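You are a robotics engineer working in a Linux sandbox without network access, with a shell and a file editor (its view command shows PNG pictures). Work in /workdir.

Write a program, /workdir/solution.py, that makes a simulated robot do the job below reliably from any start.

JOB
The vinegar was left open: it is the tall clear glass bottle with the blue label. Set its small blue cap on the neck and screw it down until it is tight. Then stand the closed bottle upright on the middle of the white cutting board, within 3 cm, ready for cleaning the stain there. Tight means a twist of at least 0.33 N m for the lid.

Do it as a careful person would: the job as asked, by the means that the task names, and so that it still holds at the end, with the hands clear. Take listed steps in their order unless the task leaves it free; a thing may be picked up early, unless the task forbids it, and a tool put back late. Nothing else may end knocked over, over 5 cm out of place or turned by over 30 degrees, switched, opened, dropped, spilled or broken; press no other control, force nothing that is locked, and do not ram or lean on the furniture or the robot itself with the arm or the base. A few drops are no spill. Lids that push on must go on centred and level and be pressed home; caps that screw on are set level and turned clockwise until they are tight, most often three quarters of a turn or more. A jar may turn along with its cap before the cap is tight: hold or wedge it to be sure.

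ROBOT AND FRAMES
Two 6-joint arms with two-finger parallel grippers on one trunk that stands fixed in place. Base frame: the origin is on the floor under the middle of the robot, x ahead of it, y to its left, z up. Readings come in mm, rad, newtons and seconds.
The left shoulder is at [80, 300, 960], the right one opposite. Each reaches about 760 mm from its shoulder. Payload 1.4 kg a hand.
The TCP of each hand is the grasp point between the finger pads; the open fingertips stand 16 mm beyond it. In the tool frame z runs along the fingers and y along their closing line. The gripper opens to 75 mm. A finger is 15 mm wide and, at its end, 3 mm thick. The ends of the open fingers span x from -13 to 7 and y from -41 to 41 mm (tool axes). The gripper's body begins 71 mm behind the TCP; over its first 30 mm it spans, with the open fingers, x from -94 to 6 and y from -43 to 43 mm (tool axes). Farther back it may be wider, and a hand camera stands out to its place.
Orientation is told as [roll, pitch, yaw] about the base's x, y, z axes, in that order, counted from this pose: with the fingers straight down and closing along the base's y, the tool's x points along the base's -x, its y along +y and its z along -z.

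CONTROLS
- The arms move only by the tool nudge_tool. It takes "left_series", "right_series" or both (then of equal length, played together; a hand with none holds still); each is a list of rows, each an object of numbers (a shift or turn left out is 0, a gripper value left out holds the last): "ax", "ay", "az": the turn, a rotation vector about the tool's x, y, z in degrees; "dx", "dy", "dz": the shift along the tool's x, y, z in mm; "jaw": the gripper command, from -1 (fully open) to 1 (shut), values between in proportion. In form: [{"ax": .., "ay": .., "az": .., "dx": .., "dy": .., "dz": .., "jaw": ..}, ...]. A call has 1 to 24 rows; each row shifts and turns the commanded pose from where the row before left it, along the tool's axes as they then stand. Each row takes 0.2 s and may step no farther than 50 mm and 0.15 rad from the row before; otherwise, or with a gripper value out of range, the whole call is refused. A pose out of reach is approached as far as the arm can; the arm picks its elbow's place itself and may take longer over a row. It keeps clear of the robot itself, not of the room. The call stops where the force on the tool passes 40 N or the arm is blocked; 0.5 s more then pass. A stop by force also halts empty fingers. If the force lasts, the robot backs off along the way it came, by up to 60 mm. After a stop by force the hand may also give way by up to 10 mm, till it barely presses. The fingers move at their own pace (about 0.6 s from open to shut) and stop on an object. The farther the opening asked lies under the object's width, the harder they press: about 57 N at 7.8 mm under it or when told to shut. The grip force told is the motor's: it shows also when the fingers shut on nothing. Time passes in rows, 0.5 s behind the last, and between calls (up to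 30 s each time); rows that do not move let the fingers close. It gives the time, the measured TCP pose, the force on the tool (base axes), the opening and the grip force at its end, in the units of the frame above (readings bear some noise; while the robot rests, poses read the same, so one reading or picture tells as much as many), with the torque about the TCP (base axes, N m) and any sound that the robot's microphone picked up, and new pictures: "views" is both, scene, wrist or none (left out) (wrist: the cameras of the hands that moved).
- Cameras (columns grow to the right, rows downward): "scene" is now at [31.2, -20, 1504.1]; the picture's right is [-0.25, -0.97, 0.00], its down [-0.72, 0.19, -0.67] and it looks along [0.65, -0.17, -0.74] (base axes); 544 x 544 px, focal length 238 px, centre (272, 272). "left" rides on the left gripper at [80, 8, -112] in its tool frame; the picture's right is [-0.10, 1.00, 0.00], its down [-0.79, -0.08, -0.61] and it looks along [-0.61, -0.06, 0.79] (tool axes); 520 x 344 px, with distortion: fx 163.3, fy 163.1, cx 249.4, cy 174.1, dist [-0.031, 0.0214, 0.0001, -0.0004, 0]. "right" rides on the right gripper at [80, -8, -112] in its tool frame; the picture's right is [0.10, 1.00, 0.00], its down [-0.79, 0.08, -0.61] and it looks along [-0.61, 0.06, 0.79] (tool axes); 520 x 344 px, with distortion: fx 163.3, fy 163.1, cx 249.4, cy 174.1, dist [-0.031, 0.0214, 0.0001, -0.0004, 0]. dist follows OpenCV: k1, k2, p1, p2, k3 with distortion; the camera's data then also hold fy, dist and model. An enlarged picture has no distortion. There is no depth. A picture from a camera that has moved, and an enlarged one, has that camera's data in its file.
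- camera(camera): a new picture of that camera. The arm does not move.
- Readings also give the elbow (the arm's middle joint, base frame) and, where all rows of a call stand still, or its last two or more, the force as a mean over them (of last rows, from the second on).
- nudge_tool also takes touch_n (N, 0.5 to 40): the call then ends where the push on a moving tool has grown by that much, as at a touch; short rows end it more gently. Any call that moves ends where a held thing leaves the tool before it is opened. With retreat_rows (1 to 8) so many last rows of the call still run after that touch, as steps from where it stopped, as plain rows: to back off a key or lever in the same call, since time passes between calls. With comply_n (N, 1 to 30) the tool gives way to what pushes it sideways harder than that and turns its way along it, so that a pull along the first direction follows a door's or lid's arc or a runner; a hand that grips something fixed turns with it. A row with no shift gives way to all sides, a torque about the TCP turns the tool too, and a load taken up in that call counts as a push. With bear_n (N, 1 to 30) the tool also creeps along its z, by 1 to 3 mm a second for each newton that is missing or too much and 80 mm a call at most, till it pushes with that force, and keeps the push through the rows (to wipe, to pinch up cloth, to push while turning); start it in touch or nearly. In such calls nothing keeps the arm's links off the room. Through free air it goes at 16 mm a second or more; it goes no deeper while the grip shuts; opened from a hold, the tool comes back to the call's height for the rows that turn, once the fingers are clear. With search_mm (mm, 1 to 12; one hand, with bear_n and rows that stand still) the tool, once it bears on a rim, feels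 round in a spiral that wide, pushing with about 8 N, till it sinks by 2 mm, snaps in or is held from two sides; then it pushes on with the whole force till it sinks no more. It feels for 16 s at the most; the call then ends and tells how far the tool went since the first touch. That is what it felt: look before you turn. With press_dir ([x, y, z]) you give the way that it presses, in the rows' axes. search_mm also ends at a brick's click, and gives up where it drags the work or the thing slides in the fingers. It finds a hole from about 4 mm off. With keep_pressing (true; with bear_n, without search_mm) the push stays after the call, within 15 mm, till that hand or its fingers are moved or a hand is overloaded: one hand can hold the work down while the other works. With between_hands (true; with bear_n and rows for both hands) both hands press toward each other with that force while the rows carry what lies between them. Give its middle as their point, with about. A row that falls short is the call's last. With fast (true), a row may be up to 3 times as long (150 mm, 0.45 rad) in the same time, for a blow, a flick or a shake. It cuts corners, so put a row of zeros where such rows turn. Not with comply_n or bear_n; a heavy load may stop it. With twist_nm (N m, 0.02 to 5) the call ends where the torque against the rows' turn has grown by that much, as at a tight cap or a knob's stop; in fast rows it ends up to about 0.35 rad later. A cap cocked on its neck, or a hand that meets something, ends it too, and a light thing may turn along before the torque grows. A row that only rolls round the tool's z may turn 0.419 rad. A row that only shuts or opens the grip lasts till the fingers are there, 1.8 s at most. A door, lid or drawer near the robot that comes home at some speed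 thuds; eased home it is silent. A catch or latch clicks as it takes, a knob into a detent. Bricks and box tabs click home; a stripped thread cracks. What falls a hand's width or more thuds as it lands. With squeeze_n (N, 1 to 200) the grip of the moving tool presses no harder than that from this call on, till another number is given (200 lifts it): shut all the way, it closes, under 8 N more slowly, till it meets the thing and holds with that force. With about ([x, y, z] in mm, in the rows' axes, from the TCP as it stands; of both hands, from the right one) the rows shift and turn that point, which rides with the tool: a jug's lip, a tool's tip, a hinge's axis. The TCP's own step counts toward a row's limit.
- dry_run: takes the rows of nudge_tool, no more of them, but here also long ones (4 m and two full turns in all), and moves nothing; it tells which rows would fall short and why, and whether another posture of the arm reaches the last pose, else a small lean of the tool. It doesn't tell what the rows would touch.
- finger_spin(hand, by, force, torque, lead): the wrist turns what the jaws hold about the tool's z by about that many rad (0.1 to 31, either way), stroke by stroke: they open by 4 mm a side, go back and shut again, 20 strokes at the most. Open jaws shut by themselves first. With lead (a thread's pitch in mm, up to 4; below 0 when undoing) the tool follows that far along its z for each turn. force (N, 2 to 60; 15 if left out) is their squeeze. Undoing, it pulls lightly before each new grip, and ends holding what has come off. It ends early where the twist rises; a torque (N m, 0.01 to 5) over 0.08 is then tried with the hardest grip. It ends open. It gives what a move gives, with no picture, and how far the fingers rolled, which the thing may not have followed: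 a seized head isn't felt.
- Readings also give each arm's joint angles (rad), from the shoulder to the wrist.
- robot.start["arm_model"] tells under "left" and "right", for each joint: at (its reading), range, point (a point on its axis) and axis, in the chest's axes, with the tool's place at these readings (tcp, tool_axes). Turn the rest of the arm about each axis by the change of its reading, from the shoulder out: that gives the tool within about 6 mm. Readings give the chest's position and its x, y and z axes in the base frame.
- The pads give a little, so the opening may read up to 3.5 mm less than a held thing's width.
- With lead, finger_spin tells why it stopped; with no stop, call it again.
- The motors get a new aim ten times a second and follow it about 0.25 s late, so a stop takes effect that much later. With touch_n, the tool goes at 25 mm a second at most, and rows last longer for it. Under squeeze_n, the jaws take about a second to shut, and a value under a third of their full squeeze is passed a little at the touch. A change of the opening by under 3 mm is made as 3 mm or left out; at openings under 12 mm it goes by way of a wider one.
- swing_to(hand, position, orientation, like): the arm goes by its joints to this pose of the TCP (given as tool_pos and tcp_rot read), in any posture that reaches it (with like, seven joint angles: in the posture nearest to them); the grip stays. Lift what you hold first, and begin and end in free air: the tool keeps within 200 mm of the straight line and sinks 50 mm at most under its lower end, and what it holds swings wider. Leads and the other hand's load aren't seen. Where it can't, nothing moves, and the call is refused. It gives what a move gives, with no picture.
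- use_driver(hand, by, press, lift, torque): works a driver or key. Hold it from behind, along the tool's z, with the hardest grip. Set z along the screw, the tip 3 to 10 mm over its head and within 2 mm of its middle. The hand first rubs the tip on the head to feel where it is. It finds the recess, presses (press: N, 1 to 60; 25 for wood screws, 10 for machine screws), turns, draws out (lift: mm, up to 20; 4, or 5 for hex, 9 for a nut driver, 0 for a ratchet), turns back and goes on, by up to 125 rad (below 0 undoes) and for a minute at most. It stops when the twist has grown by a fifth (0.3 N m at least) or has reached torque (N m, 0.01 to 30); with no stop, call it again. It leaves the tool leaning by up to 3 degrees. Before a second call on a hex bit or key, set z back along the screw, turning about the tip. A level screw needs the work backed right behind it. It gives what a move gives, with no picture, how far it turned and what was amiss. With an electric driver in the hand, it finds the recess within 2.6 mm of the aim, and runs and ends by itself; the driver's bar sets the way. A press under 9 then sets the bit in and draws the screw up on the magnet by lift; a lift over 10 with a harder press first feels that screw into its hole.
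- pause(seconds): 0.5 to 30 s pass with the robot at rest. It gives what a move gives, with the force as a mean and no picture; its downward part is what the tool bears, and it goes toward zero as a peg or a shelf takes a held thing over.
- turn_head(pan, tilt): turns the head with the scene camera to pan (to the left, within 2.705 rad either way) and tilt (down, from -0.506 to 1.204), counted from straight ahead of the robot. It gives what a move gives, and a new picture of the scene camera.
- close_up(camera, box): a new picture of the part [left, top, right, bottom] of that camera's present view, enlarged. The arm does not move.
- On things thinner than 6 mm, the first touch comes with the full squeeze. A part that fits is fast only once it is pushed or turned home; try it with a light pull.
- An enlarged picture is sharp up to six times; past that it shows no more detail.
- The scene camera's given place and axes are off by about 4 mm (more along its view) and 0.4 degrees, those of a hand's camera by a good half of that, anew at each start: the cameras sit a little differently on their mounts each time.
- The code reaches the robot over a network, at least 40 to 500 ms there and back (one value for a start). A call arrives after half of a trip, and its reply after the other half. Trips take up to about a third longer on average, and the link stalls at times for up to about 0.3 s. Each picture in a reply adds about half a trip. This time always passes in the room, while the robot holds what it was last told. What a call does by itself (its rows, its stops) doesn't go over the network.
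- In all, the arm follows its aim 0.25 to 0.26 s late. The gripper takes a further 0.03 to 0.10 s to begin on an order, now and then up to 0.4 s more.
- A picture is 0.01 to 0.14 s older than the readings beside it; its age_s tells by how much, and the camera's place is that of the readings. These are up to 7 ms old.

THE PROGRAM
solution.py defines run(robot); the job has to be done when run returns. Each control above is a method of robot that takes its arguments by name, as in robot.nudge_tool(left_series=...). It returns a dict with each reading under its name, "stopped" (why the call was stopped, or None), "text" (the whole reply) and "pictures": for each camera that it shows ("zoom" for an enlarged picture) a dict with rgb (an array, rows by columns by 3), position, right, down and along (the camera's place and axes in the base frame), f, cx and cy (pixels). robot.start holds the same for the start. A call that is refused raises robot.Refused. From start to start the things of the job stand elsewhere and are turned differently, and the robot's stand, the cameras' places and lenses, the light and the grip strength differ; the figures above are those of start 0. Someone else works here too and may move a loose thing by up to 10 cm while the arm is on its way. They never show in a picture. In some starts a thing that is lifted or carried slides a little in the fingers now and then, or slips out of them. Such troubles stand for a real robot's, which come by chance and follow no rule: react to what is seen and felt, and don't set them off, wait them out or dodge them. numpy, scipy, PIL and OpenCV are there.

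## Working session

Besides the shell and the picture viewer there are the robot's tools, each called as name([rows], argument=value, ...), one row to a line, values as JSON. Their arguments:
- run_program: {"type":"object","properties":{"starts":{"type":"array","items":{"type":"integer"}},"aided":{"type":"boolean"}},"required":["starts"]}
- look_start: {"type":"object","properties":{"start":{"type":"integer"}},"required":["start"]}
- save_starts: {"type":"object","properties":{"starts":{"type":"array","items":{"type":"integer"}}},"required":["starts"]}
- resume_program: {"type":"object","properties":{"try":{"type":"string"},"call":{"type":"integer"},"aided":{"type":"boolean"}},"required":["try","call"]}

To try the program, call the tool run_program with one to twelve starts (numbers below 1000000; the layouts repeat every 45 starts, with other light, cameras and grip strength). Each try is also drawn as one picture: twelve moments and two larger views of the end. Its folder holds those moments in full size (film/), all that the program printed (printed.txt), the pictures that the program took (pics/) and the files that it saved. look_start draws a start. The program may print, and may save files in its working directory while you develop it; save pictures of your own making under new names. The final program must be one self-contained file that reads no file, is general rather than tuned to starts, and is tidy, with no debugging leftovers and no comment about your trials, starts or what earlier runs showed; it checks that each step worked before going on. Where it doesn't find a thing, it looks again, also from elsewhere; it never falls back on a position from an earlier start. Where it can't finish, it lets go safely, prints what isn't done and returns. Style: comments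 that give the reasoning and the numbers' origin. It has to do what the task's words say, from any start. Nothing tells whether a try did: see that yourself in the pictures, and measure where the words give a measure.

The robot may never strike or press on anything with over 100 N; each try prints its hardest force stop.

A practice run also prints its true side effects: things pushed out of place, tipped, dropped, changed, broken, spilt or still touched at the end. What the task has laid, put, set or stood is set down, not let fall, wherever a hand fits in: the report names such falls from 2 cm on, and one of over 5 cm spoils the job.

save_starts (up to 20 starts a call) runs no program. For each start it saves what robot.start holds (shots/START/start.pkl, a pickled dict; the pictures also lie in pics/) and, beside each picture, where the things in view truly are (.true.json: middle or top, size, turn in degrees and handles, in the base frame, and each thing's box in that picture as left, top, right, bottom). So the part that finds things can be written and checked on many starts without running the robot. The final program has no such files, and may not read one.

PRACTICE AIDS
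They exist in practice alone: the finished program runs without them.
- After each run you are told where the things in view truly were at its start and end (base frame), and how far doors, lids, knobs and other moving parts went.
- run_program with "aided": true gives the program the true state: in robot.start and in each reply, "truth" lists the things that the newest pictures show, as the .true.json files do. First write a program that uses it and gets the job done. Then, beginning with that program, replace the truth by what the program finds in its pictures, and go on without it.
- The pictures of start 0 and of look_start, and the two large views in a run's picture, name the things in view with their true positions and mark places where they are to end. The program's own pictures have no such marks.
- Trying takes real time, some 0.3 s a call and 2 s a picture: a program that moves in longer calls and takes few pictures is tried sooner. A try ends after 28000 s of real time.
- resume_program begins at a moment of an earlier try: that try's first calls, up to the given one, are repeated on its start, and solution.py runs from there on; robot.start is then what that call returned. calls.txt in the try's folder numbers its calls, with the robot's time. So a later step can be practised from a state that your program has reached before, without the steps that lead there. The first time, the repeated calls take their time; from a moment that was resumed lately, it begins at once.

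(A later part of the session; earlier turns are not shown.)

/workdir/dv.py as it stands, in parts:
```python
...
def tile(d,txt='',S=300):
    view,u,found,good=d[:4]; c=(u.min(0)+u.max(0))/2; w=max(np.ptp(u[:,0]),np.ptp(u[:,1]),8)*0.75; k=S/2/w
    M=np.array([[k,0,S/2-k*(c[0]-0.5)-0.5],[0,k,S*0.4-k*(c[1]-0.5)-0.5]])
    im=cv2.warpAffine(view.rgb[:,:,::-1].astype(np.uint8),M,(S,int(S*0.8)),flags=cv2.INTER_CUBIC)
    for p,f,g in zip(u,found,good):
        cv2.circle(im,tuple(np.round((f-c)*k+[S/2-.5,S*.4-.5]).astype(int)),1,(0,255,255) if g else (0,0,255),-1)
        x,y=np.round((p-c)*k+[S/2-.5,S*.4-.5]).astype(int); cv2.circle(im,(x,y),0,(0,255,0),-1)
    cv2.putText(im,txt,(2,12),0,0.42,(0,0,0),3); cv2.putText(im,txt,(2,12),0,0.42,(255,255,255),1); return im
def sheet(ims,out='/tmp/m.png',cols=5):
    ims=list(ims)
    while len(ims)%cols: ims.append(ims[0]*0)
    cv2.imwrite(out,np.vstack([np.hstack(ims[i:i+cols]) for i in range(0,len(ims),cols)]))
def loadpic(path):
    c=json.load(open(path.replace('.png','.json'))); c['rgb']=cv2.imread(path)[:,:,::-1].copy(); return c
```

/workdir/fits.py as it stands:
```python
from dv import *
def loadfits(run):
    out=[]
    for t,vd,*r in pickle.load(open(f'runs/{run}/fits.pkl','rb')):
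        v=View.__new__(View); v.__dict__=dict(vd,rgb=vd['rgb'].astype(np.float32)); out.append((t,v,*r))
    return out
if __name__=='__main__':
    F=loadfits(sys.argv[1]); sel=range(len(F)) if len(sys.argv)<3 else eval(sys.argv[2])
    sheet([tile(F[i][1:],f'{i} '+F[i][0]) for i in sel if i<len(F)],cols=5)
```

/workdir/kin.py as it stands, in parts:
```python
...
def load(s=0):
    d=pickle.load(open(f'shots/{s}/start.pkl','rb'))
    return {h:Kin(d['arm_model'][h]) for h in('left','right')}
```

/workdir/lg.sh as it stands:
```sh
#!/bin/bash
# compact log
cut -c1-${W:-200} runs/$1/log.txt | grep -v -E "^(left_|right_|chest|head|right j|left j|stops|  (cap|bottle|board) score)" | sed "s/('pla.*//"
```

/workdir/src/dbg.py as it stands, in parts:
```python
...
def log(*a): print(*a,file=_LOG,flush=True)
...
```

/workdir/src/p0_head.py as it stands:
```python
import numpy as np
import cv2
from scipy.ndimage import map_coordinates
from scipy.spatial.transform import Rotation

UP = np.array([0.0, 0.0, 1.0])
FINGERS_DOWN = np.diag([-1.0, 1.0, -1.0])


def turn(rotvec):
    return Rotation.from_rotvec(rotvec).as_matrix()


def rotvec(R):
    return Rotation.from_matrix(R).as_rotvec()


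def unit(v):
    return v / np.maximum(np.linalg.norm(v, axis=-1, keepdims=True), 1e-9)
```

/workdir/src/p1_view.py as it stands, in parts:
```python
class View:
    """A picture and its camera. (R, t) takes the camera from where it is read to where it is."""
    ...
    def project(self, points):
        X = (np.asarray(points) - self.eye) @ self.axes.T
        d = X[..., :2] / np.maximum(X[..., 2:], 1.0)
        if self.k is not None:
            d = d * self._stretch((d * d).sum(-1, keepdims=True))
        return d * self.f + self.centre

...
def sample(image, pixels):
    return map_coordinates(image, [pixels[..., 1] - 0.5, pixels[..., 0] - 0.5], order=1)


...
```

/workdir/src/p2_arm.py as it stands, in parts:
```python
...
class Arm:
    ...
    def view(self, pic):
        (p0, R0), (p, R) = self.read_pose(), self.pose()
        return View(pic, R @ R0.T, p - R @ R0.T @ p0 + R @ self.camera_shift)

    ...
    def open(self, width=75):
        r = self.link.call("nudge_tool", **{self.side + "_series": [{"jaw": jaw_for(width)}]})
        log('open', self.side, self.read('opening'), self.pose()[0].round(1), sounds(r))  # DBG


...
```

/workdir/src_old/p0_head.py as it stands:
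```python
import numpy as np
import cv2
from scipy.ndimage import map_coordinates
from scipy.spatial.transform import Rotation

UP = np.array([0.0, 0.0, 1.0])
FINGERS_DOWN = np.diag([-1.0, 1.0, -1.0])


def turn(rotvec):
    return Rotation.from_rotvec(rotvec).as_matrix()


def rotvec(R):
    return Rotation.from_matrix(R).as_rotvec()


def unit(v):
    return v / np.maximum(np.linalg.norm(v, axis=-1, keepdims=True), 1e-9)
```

```bash
cd /workdir; W=200 ./lg.sh 029_start3 | cut -c1-200
```

```text
cal left [-2.53  1.66 -0.97] [ 0.05  0.08  0.08  1.47 -2.51 -0.91]
2 2s l [359. 298. 970.] h0 l15 e [-0.8 -1.6 -0.2] a [ 0.  -0.   0.2] ld 0.0 Fz 2.4 Tz 0.01 o 75.1  
3 6s l [ 398.  239. 1021.] h-20 l70 e [-1.6 -1.2  0.9] a [ 0.2 -0.1 -0.2] ld 0.0 Fz 0.9 Tz 0.04 o 75.1  
cal left [0.83 0.11 0.82] [-0.66  0.09  0.09  1.61 -2.31 -1.61]
5 9s l [319. 400. 977.] h10 l34 e [-0.9  0.2 -2.9] a [-0.3  0.5 -0. ] ld 0.0 Fz -4.9 Tz 0.02 o 75.1  
cal left [-0.16  0.05 -0.07] [-0.65  0.09  0.09  1.64 -2.36 -1.59]
cal right [ 0.81 -5.9  -1.6 ] [-0.08 -0.29 -0.29 -5.25 -0.82  1.51]
8 10s r [ 357. -299.  970.] h0 l15 e [-2.8  0.8 -0.3] a [-0.   0.3  0.3] ld 0.0 Fz 0.8 Tz -0.02 o 75.1  
9 14s r [ 399. -240. 1021.] h20 l70 e [-1.  -0.4  0.9] a [-0.1 -0.3 -0.1] ld 0.0 Fz 2.2 Tz -0.03 o 75.1  
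cal right [-0.7   0.14  0.16] [-0.36 -0.28 -0.28 -5.1  -0.91  0.97]
11 17s r [ 269. -499.  978.] h-10 l35 e [-1.2  0.8 -2.5] a [0.3 0.4 0.1] ld 0.0 Fz -2.3 Tz -0.07 o 75.1  
cal right [ 0.47 -0.75 -0.13] [-0.41 -0.28 -0.28 -5.15 -1.16  1.07]
SURVEY edge 560.0 board (array([ 677.69, -207.26]), np.float64(-0.3839724354387525)) ring [ 718.5   47.5 1066. ] capped False cap [670.5 230.5 859. ]
   TRUE survey ('con', [718.0, 47.0, 966.0], -41.0, 0) ('lid', [670.0, 230.0, 859.0], -90.0, 0)
== CK fetch [ 616.   84. 1066.] call 16
17 25s l [ 592.   95. 1046.] h-21 l93 e [-0.9 -0.4 -0.7] a [0.1 0.3 0. ] ld 0.0 Fz 0.3 Tz 0.04 o 75.1  
cal left [ 0.46 -0.16  0.36] [-0.93  0.09  0.09  1.68 -2.44 -1.87]
  fit 0 ring [ 706.35   44.78 1063.45] [-12.15  -2.72  -2.55] [0. 0.] 0.65 [1. 1. 1. 1.]
20 26s l [ 643.   76. 1048.] h-21 l93 e [-0.6  0.   1.2] a [-0.1  0.1 -0. ] ld 0.0 Fz -0.1 Tz -0.04 o 75.1  
  fit 1 ring [ 718.22   48.39 1065.56] [-0.28  0.89 -0.44] [0. 0.] 0.70 [1. 1. 1. 1.]
23 28s l [ 664.   70. 1048.] h-21 l93 e [-0.2  1.9  0.6] a [0.1 0.1 0.1] ld 0.0 Fz -0.3 Tz 0.03 o 75.1  
24 30s l [ 664.   67. 1046.] h-21 l93 e [-0.5 -1.2 -0.8] a [-0.1  0.2 -0.1] ld -0.0 Fz 0.3 Tz -0.04 o 75.1  
25 32s l [ 721.   48. 1048.] h-21 l93 e [0.6 1.5 1.3] a [-0.  -0.1  0.2] ld -0.0 Fz -0.2 Tz -0.02 o 75.1  
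grip left 30.0 51.3 [ 721.4   49.3 1048.9] 
27 35s l [ 721.   50. 1050.] h-20 l93 e [-0.1  0.3  0.6] a [-0.  -0.1  0. ] ld -0.0 Fz 0.8 Tz -0.02 o 30.0  
   TRUE took bottle ('con', [718.0, 47.0, 967.0], -40.0, 0) ('lid', [670.0, 230.0, 859.0], -90.0, 0) 
29 36s l [ 722.   50. 1056.] h-20 l93 e [ 0.8  0.7 -8.4] a [0.4 0.1 0.2] ld 5.9 Fz -11.4 Tz -0.05 o 29.6  
30 36s l [ 722.   50. 1057.] h-20 l92 e [ 0.7  0.3 -7.2] a [0.4 1.  0. ] ld 6.3 Fz -11.3 Tz 0.04 o 29.2  
31 37s l [ 721.   50. 1058.] h-20 l92 e [-0.3  0.1 -7. ] a [0.6 1.  0. ] ld 6.6 Fz -5.6 Tz 0.01 o 29.2  
32 38s l [ 721.   50. 1059.] h-21 l93 e [-0.4  0.3 -5.6] a [ 0.4  0.7 -0.2] ld 6.9 Fz -10.4 Tz 0.03 o 28.9  
33 39s l [ 721.   49. 1062.] h-21 l93 e [-0.7 -0.6 -2.3] a [ 0.2  0.4 -0.1] ld 7.1 Fz -10.7 Tz -0.05 o 28.9  
34 40s l [ 722.   50. 1066.] h-20 l93 e [ 0.3  0.7 -5.5] a [0.4 0.6 0.3] ld 7.2 Fz -9.7 Tz -0.01 o 28.9  
35 40s l [ 722.   50. 1070.] h-20 l93 e [ 0.3  0.1 -1.1] a [ 0.  -0.1  0. ] ld 7.4 Fz -9.4 Tz 0.04 o 28.9  
   TRUE lifted ('con', [717.0, 44.0, 980.0], -37.0, 3) ('lid', [670.0, 230.0, 859.0], -90.0, 0) 
37 41s l [ 695.   59. 1072.] h-20 l93 e [-0.5  0.   0.7] a [ 0.1 -0.2  0. ] ld 7.5 Fz -5.9 Tz 0.0 o 28.9  
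38 42s l [ 670.   69. 1068.] h-20 l93 e [-0.3  0.8 -3.2] a [0.4 0.6 0.1] ld 7.4 Fz -8.1 Tz -0.03 o 28.9  
39 43s l [ 644.   77. 1072.] h-21 l93 e [-0.6  0.3  0.4] a [ 0.1  0.1 -0. ] ld 7.6 Fz -7.0 Tz 0.01 o 28.9  
40 44s l [ 618.   87. 1072.] h-21 l93 e [-0.7  0.9  0.5] a [0.1 0.2 0.1] ld 7.6 Fz -6.9 Tz -0.03 o 28.9  
   TRUE carried ('con', [613.0, 83.0, 983.0], -37.0, 3) ('lid', [670.0, 230.0, 859.0], -90.0, 0) 
42 45s l [ 619.   87. 1059.] h-21 l93 e [ 0.1  0.9 -3.8] a [ 0.3  0.4 -0. ] ld 7.5 Fz -1.8 Tz -0.01 o 28.9  
43 46s l [ 619.   86. 1054.] h-21 l94 e [ 0.5 -0.1 -0.2] a [-0.  -0.3  0.1] ld 7.5 Fz -4.0 Tz -0.09 o 28.9  
44 46s l [ 620.   86. 1054.] h-21 l95 e [1.2 0.  8.3] a [-0.5 -1.5 -0.1] ld 7.5 Fz -1.7 Tz 0.02 o 28.5  
   TRUE lowered ('con', [615.0, 82.0, 967.0], -37.0, 2) ('lid', [670.0, 230.0, 859.0], -90.0, 0) 
46 47s l [ 621.   87. 1055.] h-21 l94 e [0.7 1.1 3.2] a [-0.1 -0.5  0.1] ld 5.6 Fz -9.9 Tz 0.02 o 28.5  
47 48s l [ 620.   85. 1052.] h-21 l94 e [-0.1 -1.4  0. ] a [ 0.  -0.2 -0.3] ld 3.8 Fz 0.9 Tz 0.04 o 28.5  
48 49s l [ 620.   86. 1052.] h-21 l93 e [ 0.2 -0.3  0.5] a [ 0.  -0.2 -0. ] ld 1.9 Fz -3.0 Tz -0.03 o 28.5  
49 50s l [ 620.   86. 1051.] h-21 l93 e [ 0.4  0.4 -1.2] a [ 0.  -0.  -0.1] ld -0.0 Fz -0.9 Tz 0.05 o 28.5  
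50 51s l [ 620.   86. 1051.] h-21 l93 e [-0.1 -0.1  0. ] a [ 0.2  0.  -0.1] ld -0.0 Fz 0.4 Tz 0.06 o 28.5  
   TRUE set down ('con', [615.0, 81.0, 967.0], -37.0, 2) ('lid', [670.0, 230.0, 859.0], -90.0, 0) 
open left 75.1 [ 620.3   86.3 1050.6] 
53 55s l [ 554.  111. 1057.] h-21 l93 e [-0.5 -0.4 -1.3] a [ 0.1  0.3 -0.1] ld -0.0 Fz -0.3 Tz -0.05 o 75.1  
54 56s l [ 489.  136. 1058.] h-21 l93 e [-0.4  0.3 -1. ] a [ 0.1  0.3 -0.2] ld -0.0 Fz 0.2 Tz 0.01 o 75.1  
55 60s l [320. 401. 977.] h10 l35 e [-0.2  1.2 -2.6] a [-0.1  0.4 -0.2] ld -0.0 Fz -4.4 Tz -0.03 o 75.1  
SURVEY edge 560.0 board (array([ 677.69, -207.26]), np.float64(-0.3839724354387525)) ring [ 613.5   77.5 1066. ] capped False cap [670.5 230.5 859. ]
   TRUE survey ('con', [614.0, 77.0, 966.0], -37.0, 0) ('lid', [670.0, 230.0, 859.0], -90.0, 0)
== CK close call 59
60 69s r [579. -53. 987.] h75 l70 e [ 0.8 -0.5 -1.1] a [-0.   0.2 -0.1] ld 0.0 Fz -2.5 Tz -0.1 o 75.1  
cal right [-0.75  0.43 -0.25] [-0.36 -0.28 -0.28 -5.05 -0.96  1.12]
  fit 2 ring [ 636.31   85.07 1072.37] [22.81  7.57  6.37] [0. 0.] 0.72 [1. 1. 1. 1.]
63 70s r [594.   0. 995.] h75 l71 e [ 0.9 -0.1  7.4] a [ 0.4 -0.6  0.1] ld 0.0 Fz 0.8 Tz 0.07 o 75.1  
64 72s r [593.  -0. 982.] h75 l70 e [-0.  -0.4 -5.5] a [-0.3  0.3 -0. ] ld -0.3 Fz 0.7 Tz -0.02 o 75.1  
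65 74s r [594.  -0. 988.] h75 l70 e [ 0.9 -0.3 -0.3] a [ 0.2 -0.  -0.2] ld -0.1 Fz 1.0 Tz 0.03 o 75.1  
  fit 3 ring [ 615.77   75.57 1067.91] [ 2.27 -1.93  1.91] [0. 0.] 0.74 [0.93 1.   1.   1.  ]
68 75s r [597.  21. 936.] h75 l70 e [-1.2 -0.5 -2.2] a [-0.   0.6  0. ] ld -0.1 Fz 1.0 Tz -0.01 o 75.1  
69 78s r [602.  77. 898.] h76 l68 e [-12.3  -2.  -40.4] a [-0.8  3.8 -0.4] ld -0.1 Fz -3.7 Tz 0.05 o 75.1 MISS 7 
SETBACK the hand did not get round the bottle
   TRUE setback ('con', [613.0, 87.0, 966.0], -61.0, 0) ('lid', [670.0, 230.0, 859.0], -90.0, 0) 
== CK setback call 70
71 79s l [319. 400. 981.] h10 l35 e [-0.8 -0.2  0.9] a [ 0.2 -0.3 -0. ] ld -0.0 Fz 1.8 Tz 0.01 o 75.1  
open right 75.1 [610.1  80.7 919.9] 
73 82s r [591.  13. 942.] h73 l72 e [ 0.3 -0.1 13.9] a [ 0.4 -2.3 -0.4] ld -0.1 Fz -0.7 Tz -0.08 o 75.1  
STOP time_s: 84.3
stopped in row 5 (right hand): the arm was blocked; the commanded pose is now the measured one
```

```bash
cd /workdir; W=200 ./lg.sh 029_start5 | sed -n '/CK fetch/,/CK close/p' | cut -c1-170; cat runs/029_start5/printed.txt; ls runs/029_start5; sed -n 40,100p runs/029_start5/calls.txt | cut -c1-200
```

```text
== CK fetch [ 618.   84. 1066.] call 40
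41 56s l [ 539.  118. 1045.] h-21 l93 e [ 0.1 -0.2 -2.2] a [ 0.2  0.4 -0.1] ld 0.0 Fz 0.1 Tz 0.05 o 74.6  
cal left [ 1.34  0.13 -0.49] [-0.55  0.01  0.01  0.16 -1.65 -3.36]
  fit 2 ring [ 664.2    73.43 1066.49] [-0.8   3.43  0.49] [0. 0.] 0.70 [1. 1. 1. 1.]
44 58s l [ 590.   99. 1047.] h-21 l93 e [ 0.2  0.6 -0.4] a [0.1 0.2 0.2] ld 0.0 Fz 0.7 Tz 0.0 o 74.6  
  fit 3 ring [ 667.51   72.18 1066.55] [2.51 2.18 0.55] [0. 0.] 0.72 [1. 1. 1. 1.]
47 60s l [ 610.   91. 1046.] h-21 l93 e [-0.4  0.3 -1.1] a [0.1 0.2 0.3] ld 0.0 Fz 0.3 Tz 0.06 o 74.6  
48 62s l [ 666.   69. 1047.] h-21 l93 e [-0.7 -0.8  0.2] a [ 0.1 -0.  -0.2] ld 0.0 Fz -0.6 Tz 0.01 o 74.6  
grip left 27.2 51.3 [ 666.1   68.  1046.8] 
50 65s l [ 666.   68. 1047.] h-21 l93 e [-0.4 -0.3  0.1] a [ 0. -0.  0.] ld 0.0 Fz 0.2 Tz 0.01 o 27.2  
   TRUE took bottle ('con', [666.0, 70.0, 966.0], -1.0, 0) ('lid', [645.0, 268.0, 859.0], -73.0, 0) 
52 66s l [ 667.   69. 1055.] h-21 l92 e [ 1.4  1.  -7.3] a [0.1 0.6 0.2] ld 6.0 Fz -11.4 Tz 0.06 o 25.6  
53 67s l [ 665.   67. 1055.] h-21 l92 e [-0.4 -1.2 -7.2] a [ 0.5  1.1 -0.3] ld 6.3 Fz -10.7 Tz 0.0 o 25.6  
54 68s l [ 665.   68. 1056.] h-21 l92 e [-0.3  0.2 -5.8] a [0.3 1.  0.1] ld 6.6 Fz -8.4 Tz -0.05 o 25.6  
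55 69s l [ 666.   67. 1059.] h-21 l93 e [-0.1 -0.7 -3.1] a [ 0.3  0.4 -0.1] ld 6.8 Fz -10.5 Tz 0.07 o 25.6  
56 70s l [ 665.   68. 1063.] h-21 l92 e [-0.3 -0.2 -6.1] a [ 0.3  0.7 -0. ] ld 7.0 Fz -11.3 Tz -0.06 o 25.6  
57 70s l [ 666.   68. 1070.] h-21 l93 e [0.1 0.5 0.6] a [-0.2 -0.2  0. ] ld 7.2 Fz -9.4 Tz 0.01 o 25.6  
   TRUE lifted ('con', [667.0, 70.0, 981.0], -4.0, 1) ('lid', [645.0, 268.0, 859.0], -73.0, 0) 
59 72s l [ 635.   77. 1142.] h-21 l105 e [-6.9  2.7 73. ] a [ -4.  -10.7   0.1] ld 7.2 Fz -1.3 Tz -0.02 o 17.6  
STOP time_s: 72.1
stopped (left hand): the held thing left the tool; the commanded pose is now the measured one
SETBACK the left hand was stopped: stopped (left hand): the held thing left the tool; the commanded pose is now the measured one
   TRUE setback ('con', [647.0, 82.0, 966.0], -3.0, 0) ('lid', [645.0, 268.0, 859.0], -73.0, 0) 
== CK setback call 61
62 73s l [ 627.   81. 1196.] h-21 l116 e [-6.4  2.5 35. ] a [-2.6 -7.3  0.1] ld 4.9 Fz -2.4 Tz -0.02 o 0.0  
63 74s l [ 629.   80. 1185.] h-21 l113 e [-3.8  1.  23.6] a [-1.8 -4.5  0.1] ld 3.3 Fz -0.1 Tz -0.02 o 0.0  
64 75s l [ 632.   80. 1175.] h-21 l111 e [-1.6  0.8 13.6] a [-0.9 -2.4  0. ] ld 1.6 Fz 2.1 Tz -0.04 o 0.0  
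65 76s l [ 634.   79. 1160.] h-21 l108 e [ 0.5  0.2 -0.8] a [0.1 0.2 0.1] ld 0.0 Fz 1.6 Tz -0.01 o 0.0  
66 77s l [ 634.   80. 1161.] h-21 l108 e [-0.1  0.5  1. ] a [-0.  -0.2  0.1] ld 0.0 Fz 0.0 Tz 0.0 o 0.0  
   TRUE set down ('con', [647.0, 82.0, 966.0], -3.0, 0) ('lid', [645.0, 268.0, 859.0], -73.0, 0) 
open left 74.6 [ 633.4   78.7 1161.3] 
69 81s l [ 568.  104. 1168.] h-21 l108 e [-0.   0.5 -0.9] a [0.1 0.3 0.1] ld 0.0 Fz 0.7 Tz -0.03 o 74.6  
70 82s l [ 503.  129. 1169.] h-21 l108 e [ 0.2  0.3 -0.5] a [-0.1  0.1 -0.1] ld 0.0 Fz 0.0 Tz 0.03 o 74.6  
71 87s l [320. 400. 978.] h10 l35 e [-0.   0.  -1.8] a [-0.1  0.5  0.1] ld 0.0 Fz -2.5 Tz 0.01 o 74.6  
72 89s r [ 271. -500.  981.] h-10 l36 e [0.5 0.3 0.6] a [-0.3 -0.5  0. ] ld 0.0 Fz 1.1 Tz 0.02 o 74.9  
SURVEY edge 562.0 board (array([ 686.59, -170.41]), np.float64(-0.10471975511965978)) ring [ 647.   82. 1066.] capped False cap [645.5 268.  859. ]
   TRUE survey ('con', [647.0, 82.0, 966.0], -3.0, 0) ('lid', [645.0, 268.0, 859.0], -73.0, 0)
== CK fetch [ 618.   84. 1066.] call 76
77 96s l [ 520.  128. 1046.] h-20 l93 e [-0.6 -0.8 -1.1] a [ 0.2  0.4 -0. ] ld 0.0 Fz 1.6 Tz 0.04 o 74.6  
cal left [ 0.57 -0.02 -0.06] [-0.73  0.01  0.01  0.23 -1.8  -3.58]
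  fit 4 ring [ 645.5    80.53 1065.28] [-1.5  -1.47 -0.72] [0. 0.] 0.64 [1. 1. 1. 1.]
80 98s l [ 571.  109. 1046.] h-20 l93 e [-1.  -0.6 -0.7] a [-0.1  0.   0. ] ld 0.0 Fz 0.1 Tz -0.03 o 74.6  
  fit 5 ring [ 648.07   81.72 1066.54] [ 1.07 -0.28  0.54] [0. 0.] 0.69 [1. 1. 1. 1.]
83 100s l [ 593.  103. 1047.] h-20 l93 e [ 0.7  1.1 -0. ] a [0.1 0.  0.2] ld 0.0 Fz -0.2 Tz 0.03 o 74.6  
84 102s l [ 648.   80. 1047.] h-20 l93 e [-1.2 -1.5 -0. ] a [ 0.  -0.1  0. ] ld 0.0 Fz -0.6 Tz 0.0 o 74.6  
grip left 26.2 51.3 [ 648.4   79.7 1047.4] 
86 105s l [ 648.   80. 1048.] h-20 l93 e [0.1 0.4 0.3] a [ 0.  -0.   0.1] ld 0.0 Fz -0.5 Tz -0.09 o 26.2  
   TRUE took bottle ('con', [647.0, 82.0, 967.0], -3.0, 0) ('lid', [645.0, 268.0, 859.0], -73.0, 0) 
88 106s l [ 649.   81. 1053.] h-20 l92 e [ 0.9  1.1 -9.7] a [0.3 0.7 0.2] ld 6.0 Fz -13.0 Tz -0.04 o 26.2  
89 107s l [ 648.   79. 1054.] h-20 l91 e [-0.7 -0.8 -9.1] a [ 0.7  1.7 -0.2] ld 6.4 Fz -10.0 Tz -0.01 o 25.9  
90 108s l [ 648.   81. 1058.] h-20 l92 e [-0.   0.8 -4.3] a [0.3 0.7 0.4] ld 6.8 Fz -8.6 Tz -0.04 o 25.9  
91 108s l [ 648.   81. 1065.] h-20 l92 e [-0.2  0.5 -5. ] a [ 0.3  0.8 -0.1] ld 7.0 Fz -11.1 Tz 0.02 o 25.9  
92 109s l [ 649.   80. 1069.] h-20 l93 e [ 0.2 -0.5 -0.2] a [ 0.1  0.  -0.1] ld 7.2 Fz -10.2 Tz -0.03 o 25.9  
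   TRUE lifted ('con', [649.0, 79.0, 983.0], -3.0, 1) ('lid', [645.0, 268.0, 859.0], -73.0, 0) 
STOP time_s: 110.6
stopped (left hand): the held thing left the tool; the commanded pose is now the measured one
SETBACK the left hand was stopped: stopped (left hand): the held thing left the tool; the commanded pose is now the measured one
   TRUE setback ('con', [619.0, 79.0, 966.0], -3.0, 0) ('lid', [645.0, 268.0, 859.0], -73.0, 0) 
== CK setback call 95
96 112s l [ 606.   87. 1185.] h-21 l113 e [-5.3  2.8 38.3] a [-3.  -7.6  0.1] ld 5.4 Fz -0.6 Tz -0.01 o 0.0  
97 112s l [ 608.   86. 1176.] h-21 l111 e [-3.6  1.4 29.3] a [-2.2 -5.7  0. ] ld 3.6 Fz -1.0 Tz -0.01 o 0.0  
98 113s l [ 610.   85. 1164.] h-21 l109 e [-2.   0.6 17.6] a [-1.1 -3.1 -0.1] ld 1.8 Fz -0.5 Tz -0.01 o 0.0  
99 114s l [ 612.   85. 1144.] h-21 l105 e [-0.1  0.2 -2.8] a [ 0.2  0.4 -0. ] ld 0.0 Fz 0.3 Tz -0.02 o 0.0  
100 116s l [ 612.   85. 1144.] h-21 l105 e [ 0.  -0.   0.2] a [-0.1 -0.  -0. ] ld 0.0 Fz -0.4 Tz 0.0 o 0.0  
   TRUE set down ('con', [619.0, 79.0, 966.0], -3.0, 0) ('lid', [645.0, 268.0, 859.0], -73.0, 0) 
open left 74.9 [ 611.7   84.9 1144.2] 
103 119s l [ 546.  110. 1152.] h-21 l105 e [ 0.1 -0.1 -0.4] a [ 0.1  0.2 -0. ] ld 0.0 Fz 1.0 Tz -0.05 o 74.9  
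104 121s l [ 481.  135. 1153.] h-21 l105 e [-0.5  0.2  1.3] a [-0.  -0.2 -0.1] ld 0.0 Fz 0.4 Tz -0.03 o 74.9  
105 125s l [320. 401. 979.] h10 l35 e [-0.1  0.6 -0.5] a [-0.1  0.2  0.2] ld 0.0 Fz -4.3 Tz 0.07 o 74.9  
106 127s r [ 270. -500.  978.] h-9 l35 e [-0.1  0.1 -2.5] a [ 0.9 -0.  -0.2] ld 0.0 Fz -1.7 Tz 0.03 o 74.9  
SURVEY edge 562.0 board (array([ 686.59, -170.41]), np.float64(-0.10471975511965978)) ring [ 618.5   79.  1066. ] capped False cap [645.5 268.  859. ]
   TRUE survey ('con', [619.0, 79.0, 966.0], -3.0, 0) ('lid', [645.0, 268.0, 859.0], -73.0, 0)
== CK close call 110
Done
calls.txt
film
film.png
fits.pkl
log.txt
moves.pkl
pics
printed.txt
scenes.pkl
solution.py
states.pkl
40 51.7 s camera
41 55.8 s nudge_tool
42 55.9 s camera
43 56.1 s close_up
44 57.8 s nudge_tool
45 57.9 s camera
46 58.0 s close_up
47 59.7 s nudge_tool
48 61.9 s nudge_tool
49 63.7 s nudge_tool
50 65.3 s nudge_tool
51 65.4 s camera
52 66.3 s swing_to
53 67.2 s swing_to
54 68.0 s swing_to
55 68.8 s swing_to
56 69.6 s swing_to
57 70.4 s swing_to
58 70.5 s camera
59 71.5 s swing_to
60 72.1 s swing_to
61 72.2 s camera
62 73.1 s swing_to
63 74.0 s swing_to
64 74.8 s swing_to
65 75.6 s swing_to
66 77.2 s nudge_tool
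67 77.3 s camera
68 78.5 s nudge_tool
69 80.8 s nudge_tool
70 82.3 s nudge_tool
71 87.0 s nudge_tool
72 88.6 s nudge_tool
73 89.7 s turn_head
74 89.8 s close_up
75 90.2 s close_up
76 91.8 s camera
77 95.8 s nudge_tool
78 95.9 s camera
79 96.1 s close_up
80 97.8 s nudge_tool
81 97.9 s camera
82 98.1 s close_up
83 99.8 s nudge_tool
84 102.0 s nudge_tool
85 103.2 s nudge_tool
86 104.8 s nudge_tool
87 104.9 s camera
88 105.8 s swing_to
89 106.7 s swing_to
90 107.5 s swing_to
91 108.3 s swing_to
92 109.1 s swing_to
93 109.2 s camera
94 110.6 s swing_to
95 110.7 s camera
96 111.7 s swing_to
97 112.5 s swing_to
98 113.3 s swing_to
99 114.1 s swing_to
100 115.7 s nudge_tool
```

```bash
cd /workdir; cat dv.py; cat > /tmp/a.py <<'E'
import pickle,numpy as np
np.set_printoptions(precision=3,suppress=True,linewidth=200)
M=pickle.load(open('runs/029_start3/moves.pkl','rb'))
for m in M:
    if m['call']>=60: print(m['call'],m['side'],'goal',m['goal'],'cmd',m['cmd'],'q',m['q'])
s=pickle.load(open('shots/3/start.pkl','rb'))
print(s['arm_model']['right'])
E
python3 /tmp/a.py; grep -n "allow" runs/029_start3/log.txt | head
```

```text
import pickle, json, sys, time
exec(open('src/p0_head.py').read()); exec(open('src/p1_view.py').read())
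np.set_printoptions(precision=2,suppress=True,linewidth=170)
def tile(d,txt='',S=300):
    view,u,found,good=d[:4]; c=(u.min(0)+u.max(0))/2; w=max(np.ptp(u[:,0]),np.ptp(u[:,1]),8)*0.75; k=S/2/w
    M=np.array([[k,0,S/2-k*(c[0]-0.5)-0.5],[0,k,S*0.4-k*(c[1]-0.5)-0.5]])
    im=cv2.warpAffine(view.rgb[:,:,::-1].astype(np.uint8),M,(S,int(S*0.8)),flags=cv2.INTER_CUBIC)
    for p,f,g in zip(u,found,good):
        cv2.circle(im,tuple(np.round((f-c)*k+[S/2-.5,S*.4-.5]).astype(int)),1,(0,255,255) if g else (0,0,255),-1)
        x,y=np.round((p-c)*k+[S/2-.5,S*.4-.5]).astype(int); cv2.circle(im,(x,y),0,(0,255,0),-1)
    cv2.putText(im,txt,(2,12),0,0.42,(0,0,0),3); cv2.putText(im,txt,(2,12),0,0.42,(255,255,255),1); return im
def sheet(ims,out='/tmp/m.png',cols=5):
    ims=list(ims)
    while len(ims)%cols: ims.append(ims[0]*0)
    cv2.imwrite(out,np.vstack([np.hstack(ims[i:i+cols]) for i in range(0,len(ims),cols)]))
def loadpic(path):
    c=json.load(open(path.replace('.png','.json'))); c['rgb']=cv2.imread(path)[:,:,::-1].copy(); return c
60 right goal [ 0.233  0.685  1.269  0.377  0.612 -0.592] cmd [ 0.236  0.697  1.26   0.385  0.607 -0.597] q [ 0.232  0.689  1.266  0.377  0.612 -0.589]
63 right goal [ 0.325  0.946  0.803  0.506  0.684 -0.5  ] cmd [ 0.329  0.958  0.794  0.513  0.688 -0.495] q [ 0.324  0.944  0.785  0.512  0.68  -0.498]
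64 right goal [ 0.325  0.946  0.803  0.506  0.684 -0.5  ] cmd [ 0.329  0.96   0.813  0.502  0.69  -0.505] q [ 0.325  0.951  0.808  0.506  0.686 -0.504]
65 right goal [ 0.325  0.946  0.803  0.506  0.684 -0.5  ] cmd [ 0.325  0.934  0.794  0.507  0.68  -0.495] q [ 0.324  0.946  0.808  0.495  0.684 -0.494]
68 right goal [ 0.353  1.033  0.835  0.367  0.708 -0.475] cmd [ 0.357  1.046  0.845  0.36   0.712 -0.47 ] q [ 0.353  1.034  0.84   0.369  0.705 -0.472]
69 right goal [ 0.437  1.314  0.32   0.518  0.79  -0.389] cmd [ 0.441  1.326  0.32   0.511  0.795 -0.384] q [ 0.44   1.367  0.32   0.547  0.78  -0.385]
71 left goal [-0.418 -0.411  2.228  0.697  1.465 -0.182] cmd [-0.415 -0.423  2.237  0.69   1.465 -0.177] q [-0.419 -0.42   2.232  0.697  1.465 -0.183]
73 right goal [ 0.344  0.964  1.02   0.228  0.704 -0.458] cmd [ 0.34   0.952  1.029  0.221  0.7   -0.463] q [ 0.346  0.927  1.054  0.193  0.714 -0.461]
{'at': [-0.00454, 0.46461, 0.0, 1.61391, 1.05837, 1.57586, -0.00576], 'range': [[-2.58309, 3.01942], [-1.53589, 2.05949], [0.0, 0.0], [0.03491, 3.05433], [-1.53589, 1.53589], [0.03491, 3.10669], [-2.05949, 2.05949]], 'point': [[60.0, -300.0, -40.9], [80.0, -300.1, 0.0], [80.0, -300.1, 0.0], [198.3, -300.6, 236.0], [441.6, -301.7, 169.3], [481.4, -301.9, 95.5], [442.1, -301.9, 60.0]], 'axis': [[0.0, 0.0, 1.0], [0.0045, 1.0, 0.0], [0.0, 0.0, 0.0], [0.0045, 1.0, 0.0], [0.0045, 1.0, 0.0], [-1.0, 0.0045, -0.0049], [0.0048, -0.0051, -1.0]], 'slides': [False, False, False, False, False, False, False], 'tcp': [398.7, -302.6, -71.2], 'tool_axes': [[-1.0, -0.0012, -0.0048], [-0.0012, 1.0, -0.0051], [0.0048, -0.0051, -1.0]]}
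95:right joints allow a turn about the tool's z of: [2.618, -1.396]
```

```bash
cd /workdir; cat > /tmp/a.py <<'E'
import sys; sys.path.insert(0,'.')
from fits import *
ims=[]
for run in ['029_start1','029_start7','029_start8','029_start9','029_start5','029_start34','029_start24']:
    F=loadfits(run)
    k=[i for i,f in enumerate(F) if f[7]=='cap_edges' and f[-1]>0]
    for i in k[:2]:
        ims.append(tile(F[i][1:],f'{run[4:]} {i} '+F[i][0],S=400))
    print(run,k)
sheet(ims,cols=4)
E
python3 /tmp/a.py
```

```text
029_start1 [5]
029_start7 [7, 9, 11]
029_start8 [9]
029_start9 [7, 9, 15]
029_start5 [11, 13, 19]
029_start34 [7, 9, 15]
029_start24 [9, 11, 17]
```

View /tmp/m.png

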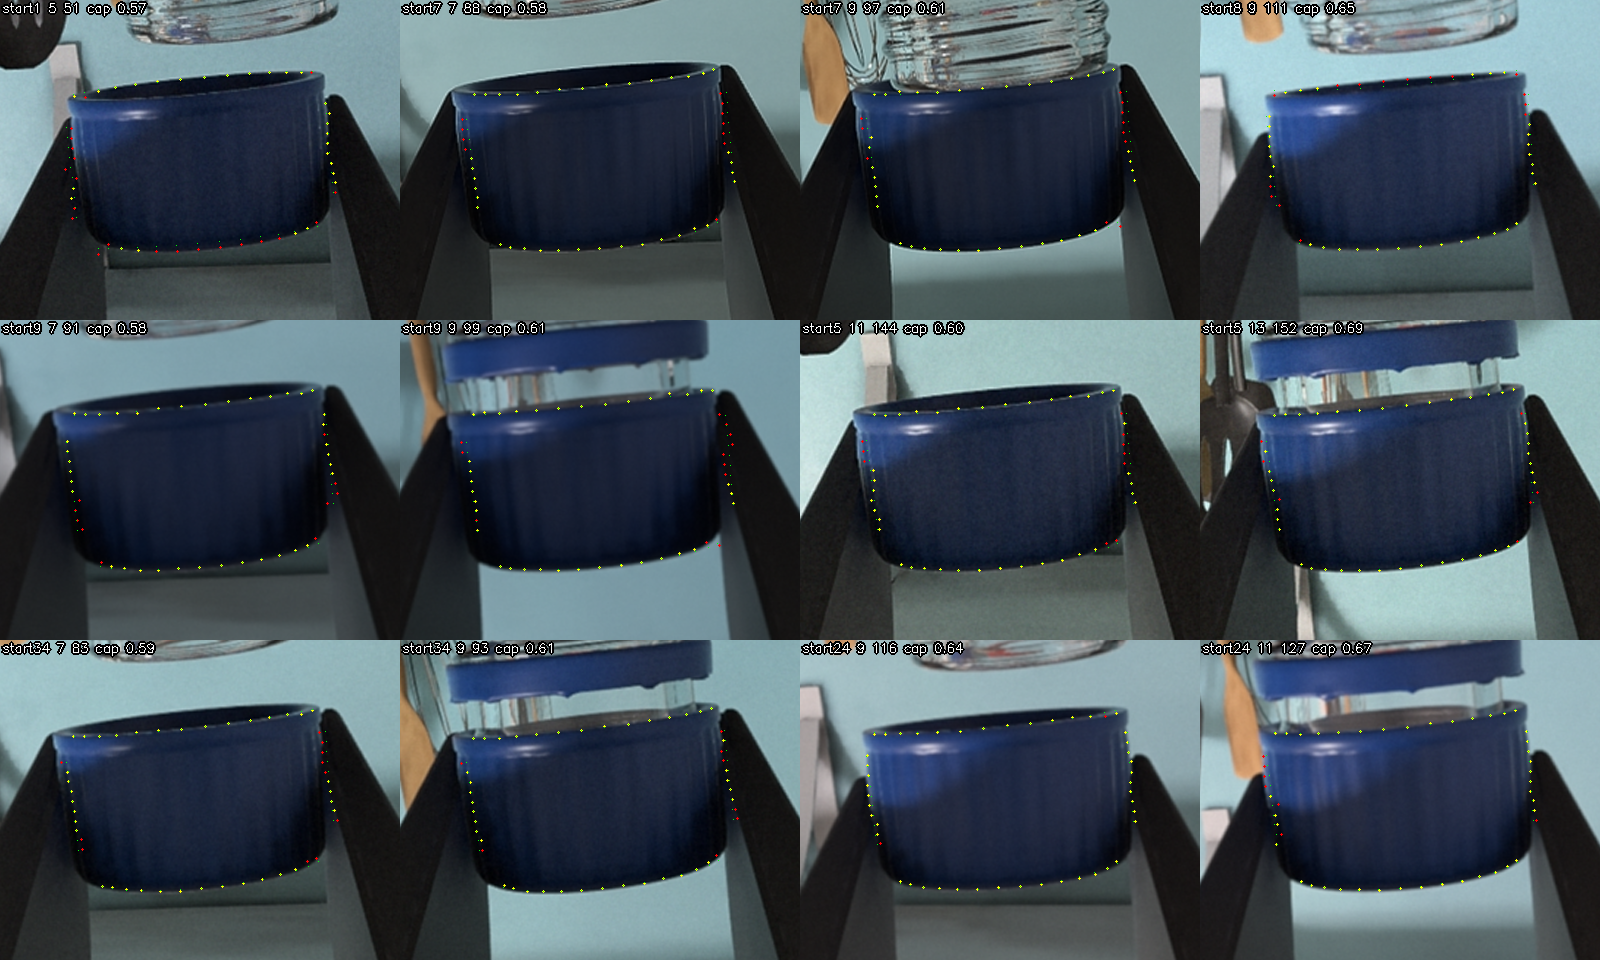

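```bash
cd /workdir; ls runs/029_start7/pics | head -80; cat runs/029_start7/pics/000_left.json | head -40
```

```text
000_left.json
000_left.png
000_right.json
000_right.png
000_scene.json
000_scene.png
001_left.json
001_left.png
005_left.json
005_left.png
007_left.json
007_left.png
008_right.json
008_right.png
012_right.json
012_right.png
015_right.json
015_right.png
016_scene.json
016_scene.png
017_zoom.json
017_zoom.png
018_zoom.json
018_zoom.png
019_scene.json
019_scene.png
021_left.json
021_left.png
022_zoom.json
022_zoom.png
025_left.json
025_left.png
026_zoom.json
026_zoom.png
034_scene.json
034_scene.png
042_scene.json
042_scene.png
046_scene.json
046_scene.png
050_scene.json
050_scene.png
057_scene.json
057_scene.png
063_scene.json
063_scene.png
064_zoom.json
064_zoom.png
065_zoom.json
065_zoom.png
066_scene.json
066_scene.png
069_right.json
069_right.png
070_zoom.json
070_zoom.png
072_right.json
072_right.png
073_zoom.json
073_zoom.png
080_scene.json
080_scene.png
082_left.json
082_left.png
085_left.json
085_left.png
086_zoom.json
086_zoom.png
088_left.json
088_left.png
089_zoom.json
089_zoom.png
096_scene.json
096_scene.png
099_left.json
099_left.png
100_zoom.json
100_zoom.png
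103_left.json
103_left.png
{"position": [319.8, 309.5, 997.6], "right": [0.0999, 0.995, -0.005], "down": [0.7781, -0.075, 0.6236], "along": [0.6201, -0.0662, -0.7818], "f": 163.3, "cx": 249.4, "cy": 174.1, "fy": 163.1, "dist": [-0.031, 0.0214, 0.0001, -0.0004, 0], "model": "radial", "age_s": 0.025}
```

```bash
cd /workdir; cat > /tmp/a.py <<'E'
import sys,glob; sys.path.insert(0,'.')
from dv import *
def toolview(pic,side):
    s=1 if side=='left' else -1
    r=np.array([-0.0995*s,0.995,0]); a=unit(np.array([-0.61,-0.061*s,0.79])); d=np.cross(a,r)
    return View(dict(pic,position=[80,8*s,-112],right=r,down=d,along=a))
def mirror(view):
    z,y=np.meshgrid(np.arange(-30,14.0),np.arange(-65,65.05,0.1),indexing='ij')
    g=sample(view.rgb.max(2),view.project(np.stack([7+0*y,y,z],-1)))
    black=np.percentile(g,3)
    return g
ims=[]
for run in ['029_start1','029_start7','029_start8','029_start9']:
    fs=sorted(glob.glob(f'runs/{run}/pics/*_left.png'))
    for f in fs[:4]+fs[-2:]:
        g=mirror(toolview(loadpic(f),'left'))
        ims.append(cv2.resize(np.clip(g[::-1]*1.5,0,255).astype(np.uint8),(260,88)))
sheet(ims,cols=6)
E
python3 /tmp/a.py
```

```text
(no output)
```

View /tmp/m.png

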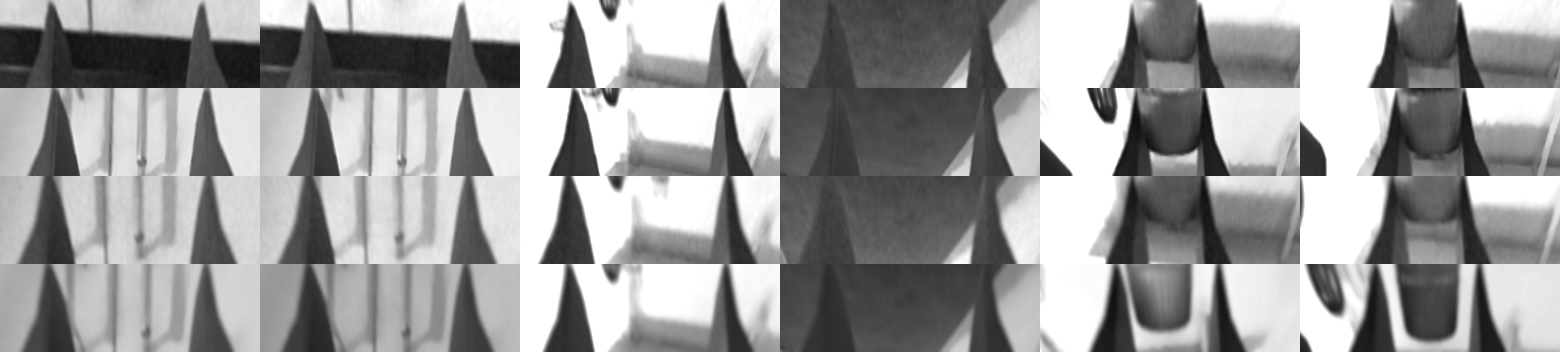

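```bash
cd /workdir; cat > /tmp/a.py <<'E'
import sys,glob; sys.path.insert(0,'.')
from dv import *
def toolview(pic,side):
    s=1 if side=='left' else -1
    r=np.array([-0.0995*s,0.995,0]); a=unit(np.array([-0.61,-0.061*s,0.79])); d=np.cross(a,r)
    return View(dict(pic,position=[80,8*s,-112],right=r,down=d,along=a))
def mirror(view):
    z,y=np.meshgrid(np.arange(-25,13.0),np.arange(0,65.05,0.1),indexing='ij')
    light=np.sqrt(cv2.GaussianBlur(view.rgb.mean(2),(0,0),0.7))
    rise=[np.maximum(np.diff(sample(light,view.project(np.stack([7+0*y,s*y,z],-1)))),0) for s in (1,-1)]
    shifts=np.arange(-100,101)
    m=np.array([(rise[0]*np.roll(rise[1],k,1)).sum() for k in shifts])
    return shifts[m.argmax()]*0.05, m.max()/np.sqrt((rise[0]**2).sum()*(rise[1]**2).sum())
for run in ['029_start1','029_start7','029_start8','029_start9','029_start5','029_start24','029_start34']:
  for side in('left','right'):
    fs=sorted(glob.glob(f'runs/{run}/pics/*_{side}.png'))
    print(run,side,' '.join('%.2f(%.0f)'%(a,b*100) for a,b in [mirror(toolview(loadpic(f),side)) for f in fs[1:20]]))
  print([l.strip() for l in open(f'runs/{run}/log.txt') if l.startswith('  held')])
E
python3 /tmp/a.py
```

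```text
029_start1 left -1.60(47) -1.65(78) -1.65(68) -1.65(58) -1.60(61) -1.55(74) -1.75(81) -1.70(84)
029_start1 right 2.35(83) 2.30(83) 2.40(51) 2.30(81) 2.30(87)
[]
029_start7 left 0.40(71) 0.45(85) 0.60(74) 0.45(76) 0.50(79) 0.35(65) 0.35(46) 0.35(52) 0.25(68) 0.25(77) 0.45(72) 0.25(81)
029_start7 right -0.85(90) -0.90(90) -0.50(38) -0.90(92) -0.85(92)
['held [1.13 0.   5.28] cam [ 0.   -1.08  0.  ]', 'held [1.34 0.   4.96] cam [ 0.   -1.33  0.  ]']
029_start8 left -1.00(74) -0.90(85) -1.15(59) -0.35(43) -0.90(46) -0.95(49) -0.90(81) -0.90(80) -0.95(65) -0.95(66) -0.95(77) -1.05(79) -1.00(83)
029_start8 right -1.45(86) -1.65(87) -1.50(62) -1.60(94) -1.55(94)
[]
029_start9 left -1.10(81) -1.15(85) -1.15(78) -1.10(89) -1.00(87) -1.25(67) -1.30(77) -1.30(66) -1.40(77) -1.40(81) -1.15(55) -1.20(67) -1.20(85) -1.25(69) -1.20(66) -0.85(65)
029_start9 right 0.20(86) 0.20(88) 0.15(69) 0.15(91) 0.15(90) 0.15(91) 0.15(89)
['held [1.12 0.   5.36] cam [ 0.   -0.38  0.  ]', 'held [1.78 0.   5.08] cam [ 0.   -1.13  0.  ]']
029_start5 left 0.30(77) 0.40(84) 0.35(59) 0.25(31) 0.15(30) 0.20(58) 0.40(77) 0.40(81) 0.45(79) 0.40(81) 0.30(59) 0.30(63) 0.25(68) 0.20(86) 0.20(87) 0.20(61) 0.45(81) 0.50(72) 0.40(63)
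029_start5 right 0.95(94) 0.80(89) 0.85(53) 0.75(96) 0.80(94) 0.80(94) 0.80(93)
['held [1.56 0.   4.69] cam [ 0.   -1.77  0.  ]', 'held [2.37 0.   5.36] cam [ 0.   -1.11  0.  ]']
029_start24 left 1.25(90) 1.25(85) 1.05(76) 1.30(45) 1.25(57) 1.30(76) 1.25(88) 1.25(84) 1.25(70) 1.25(73) 1.25(61) 1.15(70) 1.15(78) 1.30(82) 1.35(66) 1.35(81) 1.30(83) 1.30(71) 1.40(77)
029_start24 right 1.50(91) 1.55(73) 1.40(52) 1.45(94) 1.50(91) 1.45(91) 1.45(88)
['held [4.97 0.   5.85] cam [ 0.   -0.84  0.  ]', 'held [4.14 0.   6.66] cam [ 0.   -0.71  0.  ]']
029_start34 left -0.75(71) -0.75(84) -0.75(74) -0.60(90) -0.75(83) -0.65(66) -0.60(76) -0.80(78) -0.70(73) -0.70(79) -0.65(71) -0.45(76) -0.50(84) -0.55(87) -0.50(82) -0.55(74)
029_start34 right -1.25(59) -1.25(76) -1.10(60) -1.25(89) -1.25(90) -1.25(92) -1.25(90)
['held [2.72 0.   5.56] cam [ 0.   -0.31  0.  ]', 'held [2.56 0.   5.76] cam [ 0.   -0.28  0.  ]']
```

```bash
cd /workdir; cat > /tmp/a.py <<'E'
import pickle,numpy as np,glob
np.set_printoptions(precision=3,suppress=True,linewidth=200)
for f in sorted(glob.glob('runs/029*/moves.pkl')):
    M=pickle.load(open(f,'rb'))
    for side in('left','right'):
        m=min((m for m in M if m['side']==side),key=lambda m:m['cmd'][2])
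        print(f[5:-10],side,m['call'],'goal',m['goal'],'cmd',m['cmd'][2].round(2),'q',m['q'][2].round(2),m['p'].round())
E
python3 /tmp/a.py; cat plan.py; sed -n 85,110p runs/029_start3/log.txt
```

```text
029_start1 left 45 goal [0.611 0.345 1.357 0.306 1.999 0.092] cmd 1.35 q 1.34 [ 527.   35. 1122.]
029_start1 right 26 goal [ 0.378  0.799  1.291  0.156  0.634 -0.536] cmd 1.29 q 1.3 [548.  34. 938.]
029_start24 left 149 goal [ 0.205  0.745  0.696  0.711  0.86  -0.444] cmd 0.7 q 0.73 [ 624.   86. 1087.]
029_start24 right 199 goal [ 0.46   1.191  0.532  0.349  0.817 -0.292] cmd 0.52 q 0.49 [625.  87. 941.]
029_start3 left 35 goal [ 0.392  0.781  1.22  -0.52   1.633  0.025] cmd 1.16 q 1.22 [ 721.   50. 1072.]
029_start3 right 69 goal [ 0.437  1.314  0.32   0.518  0.79  -0.389] cmd 0.32 q 0.32 [614.  79. 938.]
029_start34 left 104 goal [0.595 0.449 1.179 0.504 2.314 0.398] cmd 1.17 q 1.19 [ 569.   88. 1085.]
029_start34 right 59 goal [ 0.493  0.972  0.978  0.171  0.758 -0.475] cmd 0.97 q 0.98 [571.  91. 938.]
029_start5 left 160 goal [ 0.222  0.897  0.419  0.888  0.877 -0.422] cmd 0.42 q 0.43 [ 618.   80. 1083.]
029_start5 right 217 goal [ 0.443  1.14   0.637  0.299  0.806 -0.389] cmd 0.65 q 0.62 [623.  77. 943.]
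029_start7 left 100 goal [0.488 0.381 1.241 0.335 1.897 0.103] cmd 1.23 q 1.24 [ 598.   81. 1106.]
029_start7 right 65 goal [ 0.467  1.304  0.32   0.523  0.767 -0.494] cmd 0.32 q 0.32 [599.  84. 938.]
029_start8 left 22 goal [ 0.202  0.693  1.35   0.364  1.56  -0.015] cmd 1.34 q 1.34 [623. 193. 903.]
029_start8 right 90 goal [ 0.456  0.975  0.953  0.185  0.719 -0.432] cmd 0.95 q 0.95 [593.  85. 939.]
029_start9 left 110 goal [0.571 0.715 0.737 0.764 2.304 0.479] cmd 0.73 q 0.74 [ 598.   80. 1085.]
029_start9 right 70 goal [ 0.439  1.107  0.709  0.347  0.727 -0.507] cmd 0.71 q 0.71 [599.  80. 938.]
import os,pickle,json,glob,time,sys
os.chdir('/tmp'); exec(open('/workdir/solution.py').read())
class Rb: pass
for n in range(45):
    r=Rb(); r.start=pickle.load(open(f'/workdir/shots/{n}/start.pkl','rb')); j=Job(r)
    T=json.load(open(f'/workdir/shots/{n}/pics/000_scene.true.json')); T=T if isinstance(T,list) else T['things']
    g=lambda name:[o for o in T if o['name']==name and not(name=='lid' and o['size'][0]>40)][0]
    j.cap=np.array(g('lid')['centre'],float); j.ring=np.r_[g('condiment bottle')['centre'][:2],1066.]; j.edge=j.cap[0]-109; K=g('plastic board'); j.board=(np.array(K['centre'][:2]),np.radians(K['yaw']-90)); j.capped=False
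    out=[]; t=time.time()
    def fetch(s): out.append('fetch(%d,%d)%s'%(s[0],s[1],'!' if j.passes_cap(s) else '')); j.ring=s
    def park(): out.append('park h%s'%j.cap_heading(j.ring,45)); j.cap=j.parking_place()
    def close(): out.append('close h%s strain %d'%(j.cap_heading(j.ring,65),j.strain(j.ring))); j.tight=True
    j.fetch,j.park_cap,j.close=fetch,park,close; r0=j.ring[:2]; c0=j.cap[:2]
    for i in range(5):
        if not j.tight: j.next_step()()
    print(n,r0.astype(int),c0.astype(int),*out,'%.1fs'%(time.time()-t))
left_joint angles: [-0.421, -0.421, 0.0, 2.234, 0.695, 1.464, -0.185]
left_elbow: [-19.9, 263.9, 1201.0]
right_tool_pos: [576.3, -51.7, 959.9]
right_tcp_rot: [0.243, -1.14, 1.066]
right_ft_force: [0.7, 0.3, -0.7]
right_torque: [-0.01, 0.09, 0.0]
right_opening: 75.1
right_gripper_force: 0.1
right_joint angles: [0.234, 0.75, 0.0, 1.196, 0.396, 0.62, -0.56]
right_elbow: [255.0, -253.7, 1153.1]
right joints allow a turn about the tool's z of: [2.618, -1.396]
chest position: [0.0, 0.0, 960.0]
chest axes: [[1.0, 0.0, 0.0], [0.0, 1.0, 0.0], [0.0, 0.0, 1.0]]
head pan, tilt: [-0.051, 0.752]
stops so far: 1
stopped in row 5 (right hand): the arm was blocked; the commanded pose is now the measured one
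```

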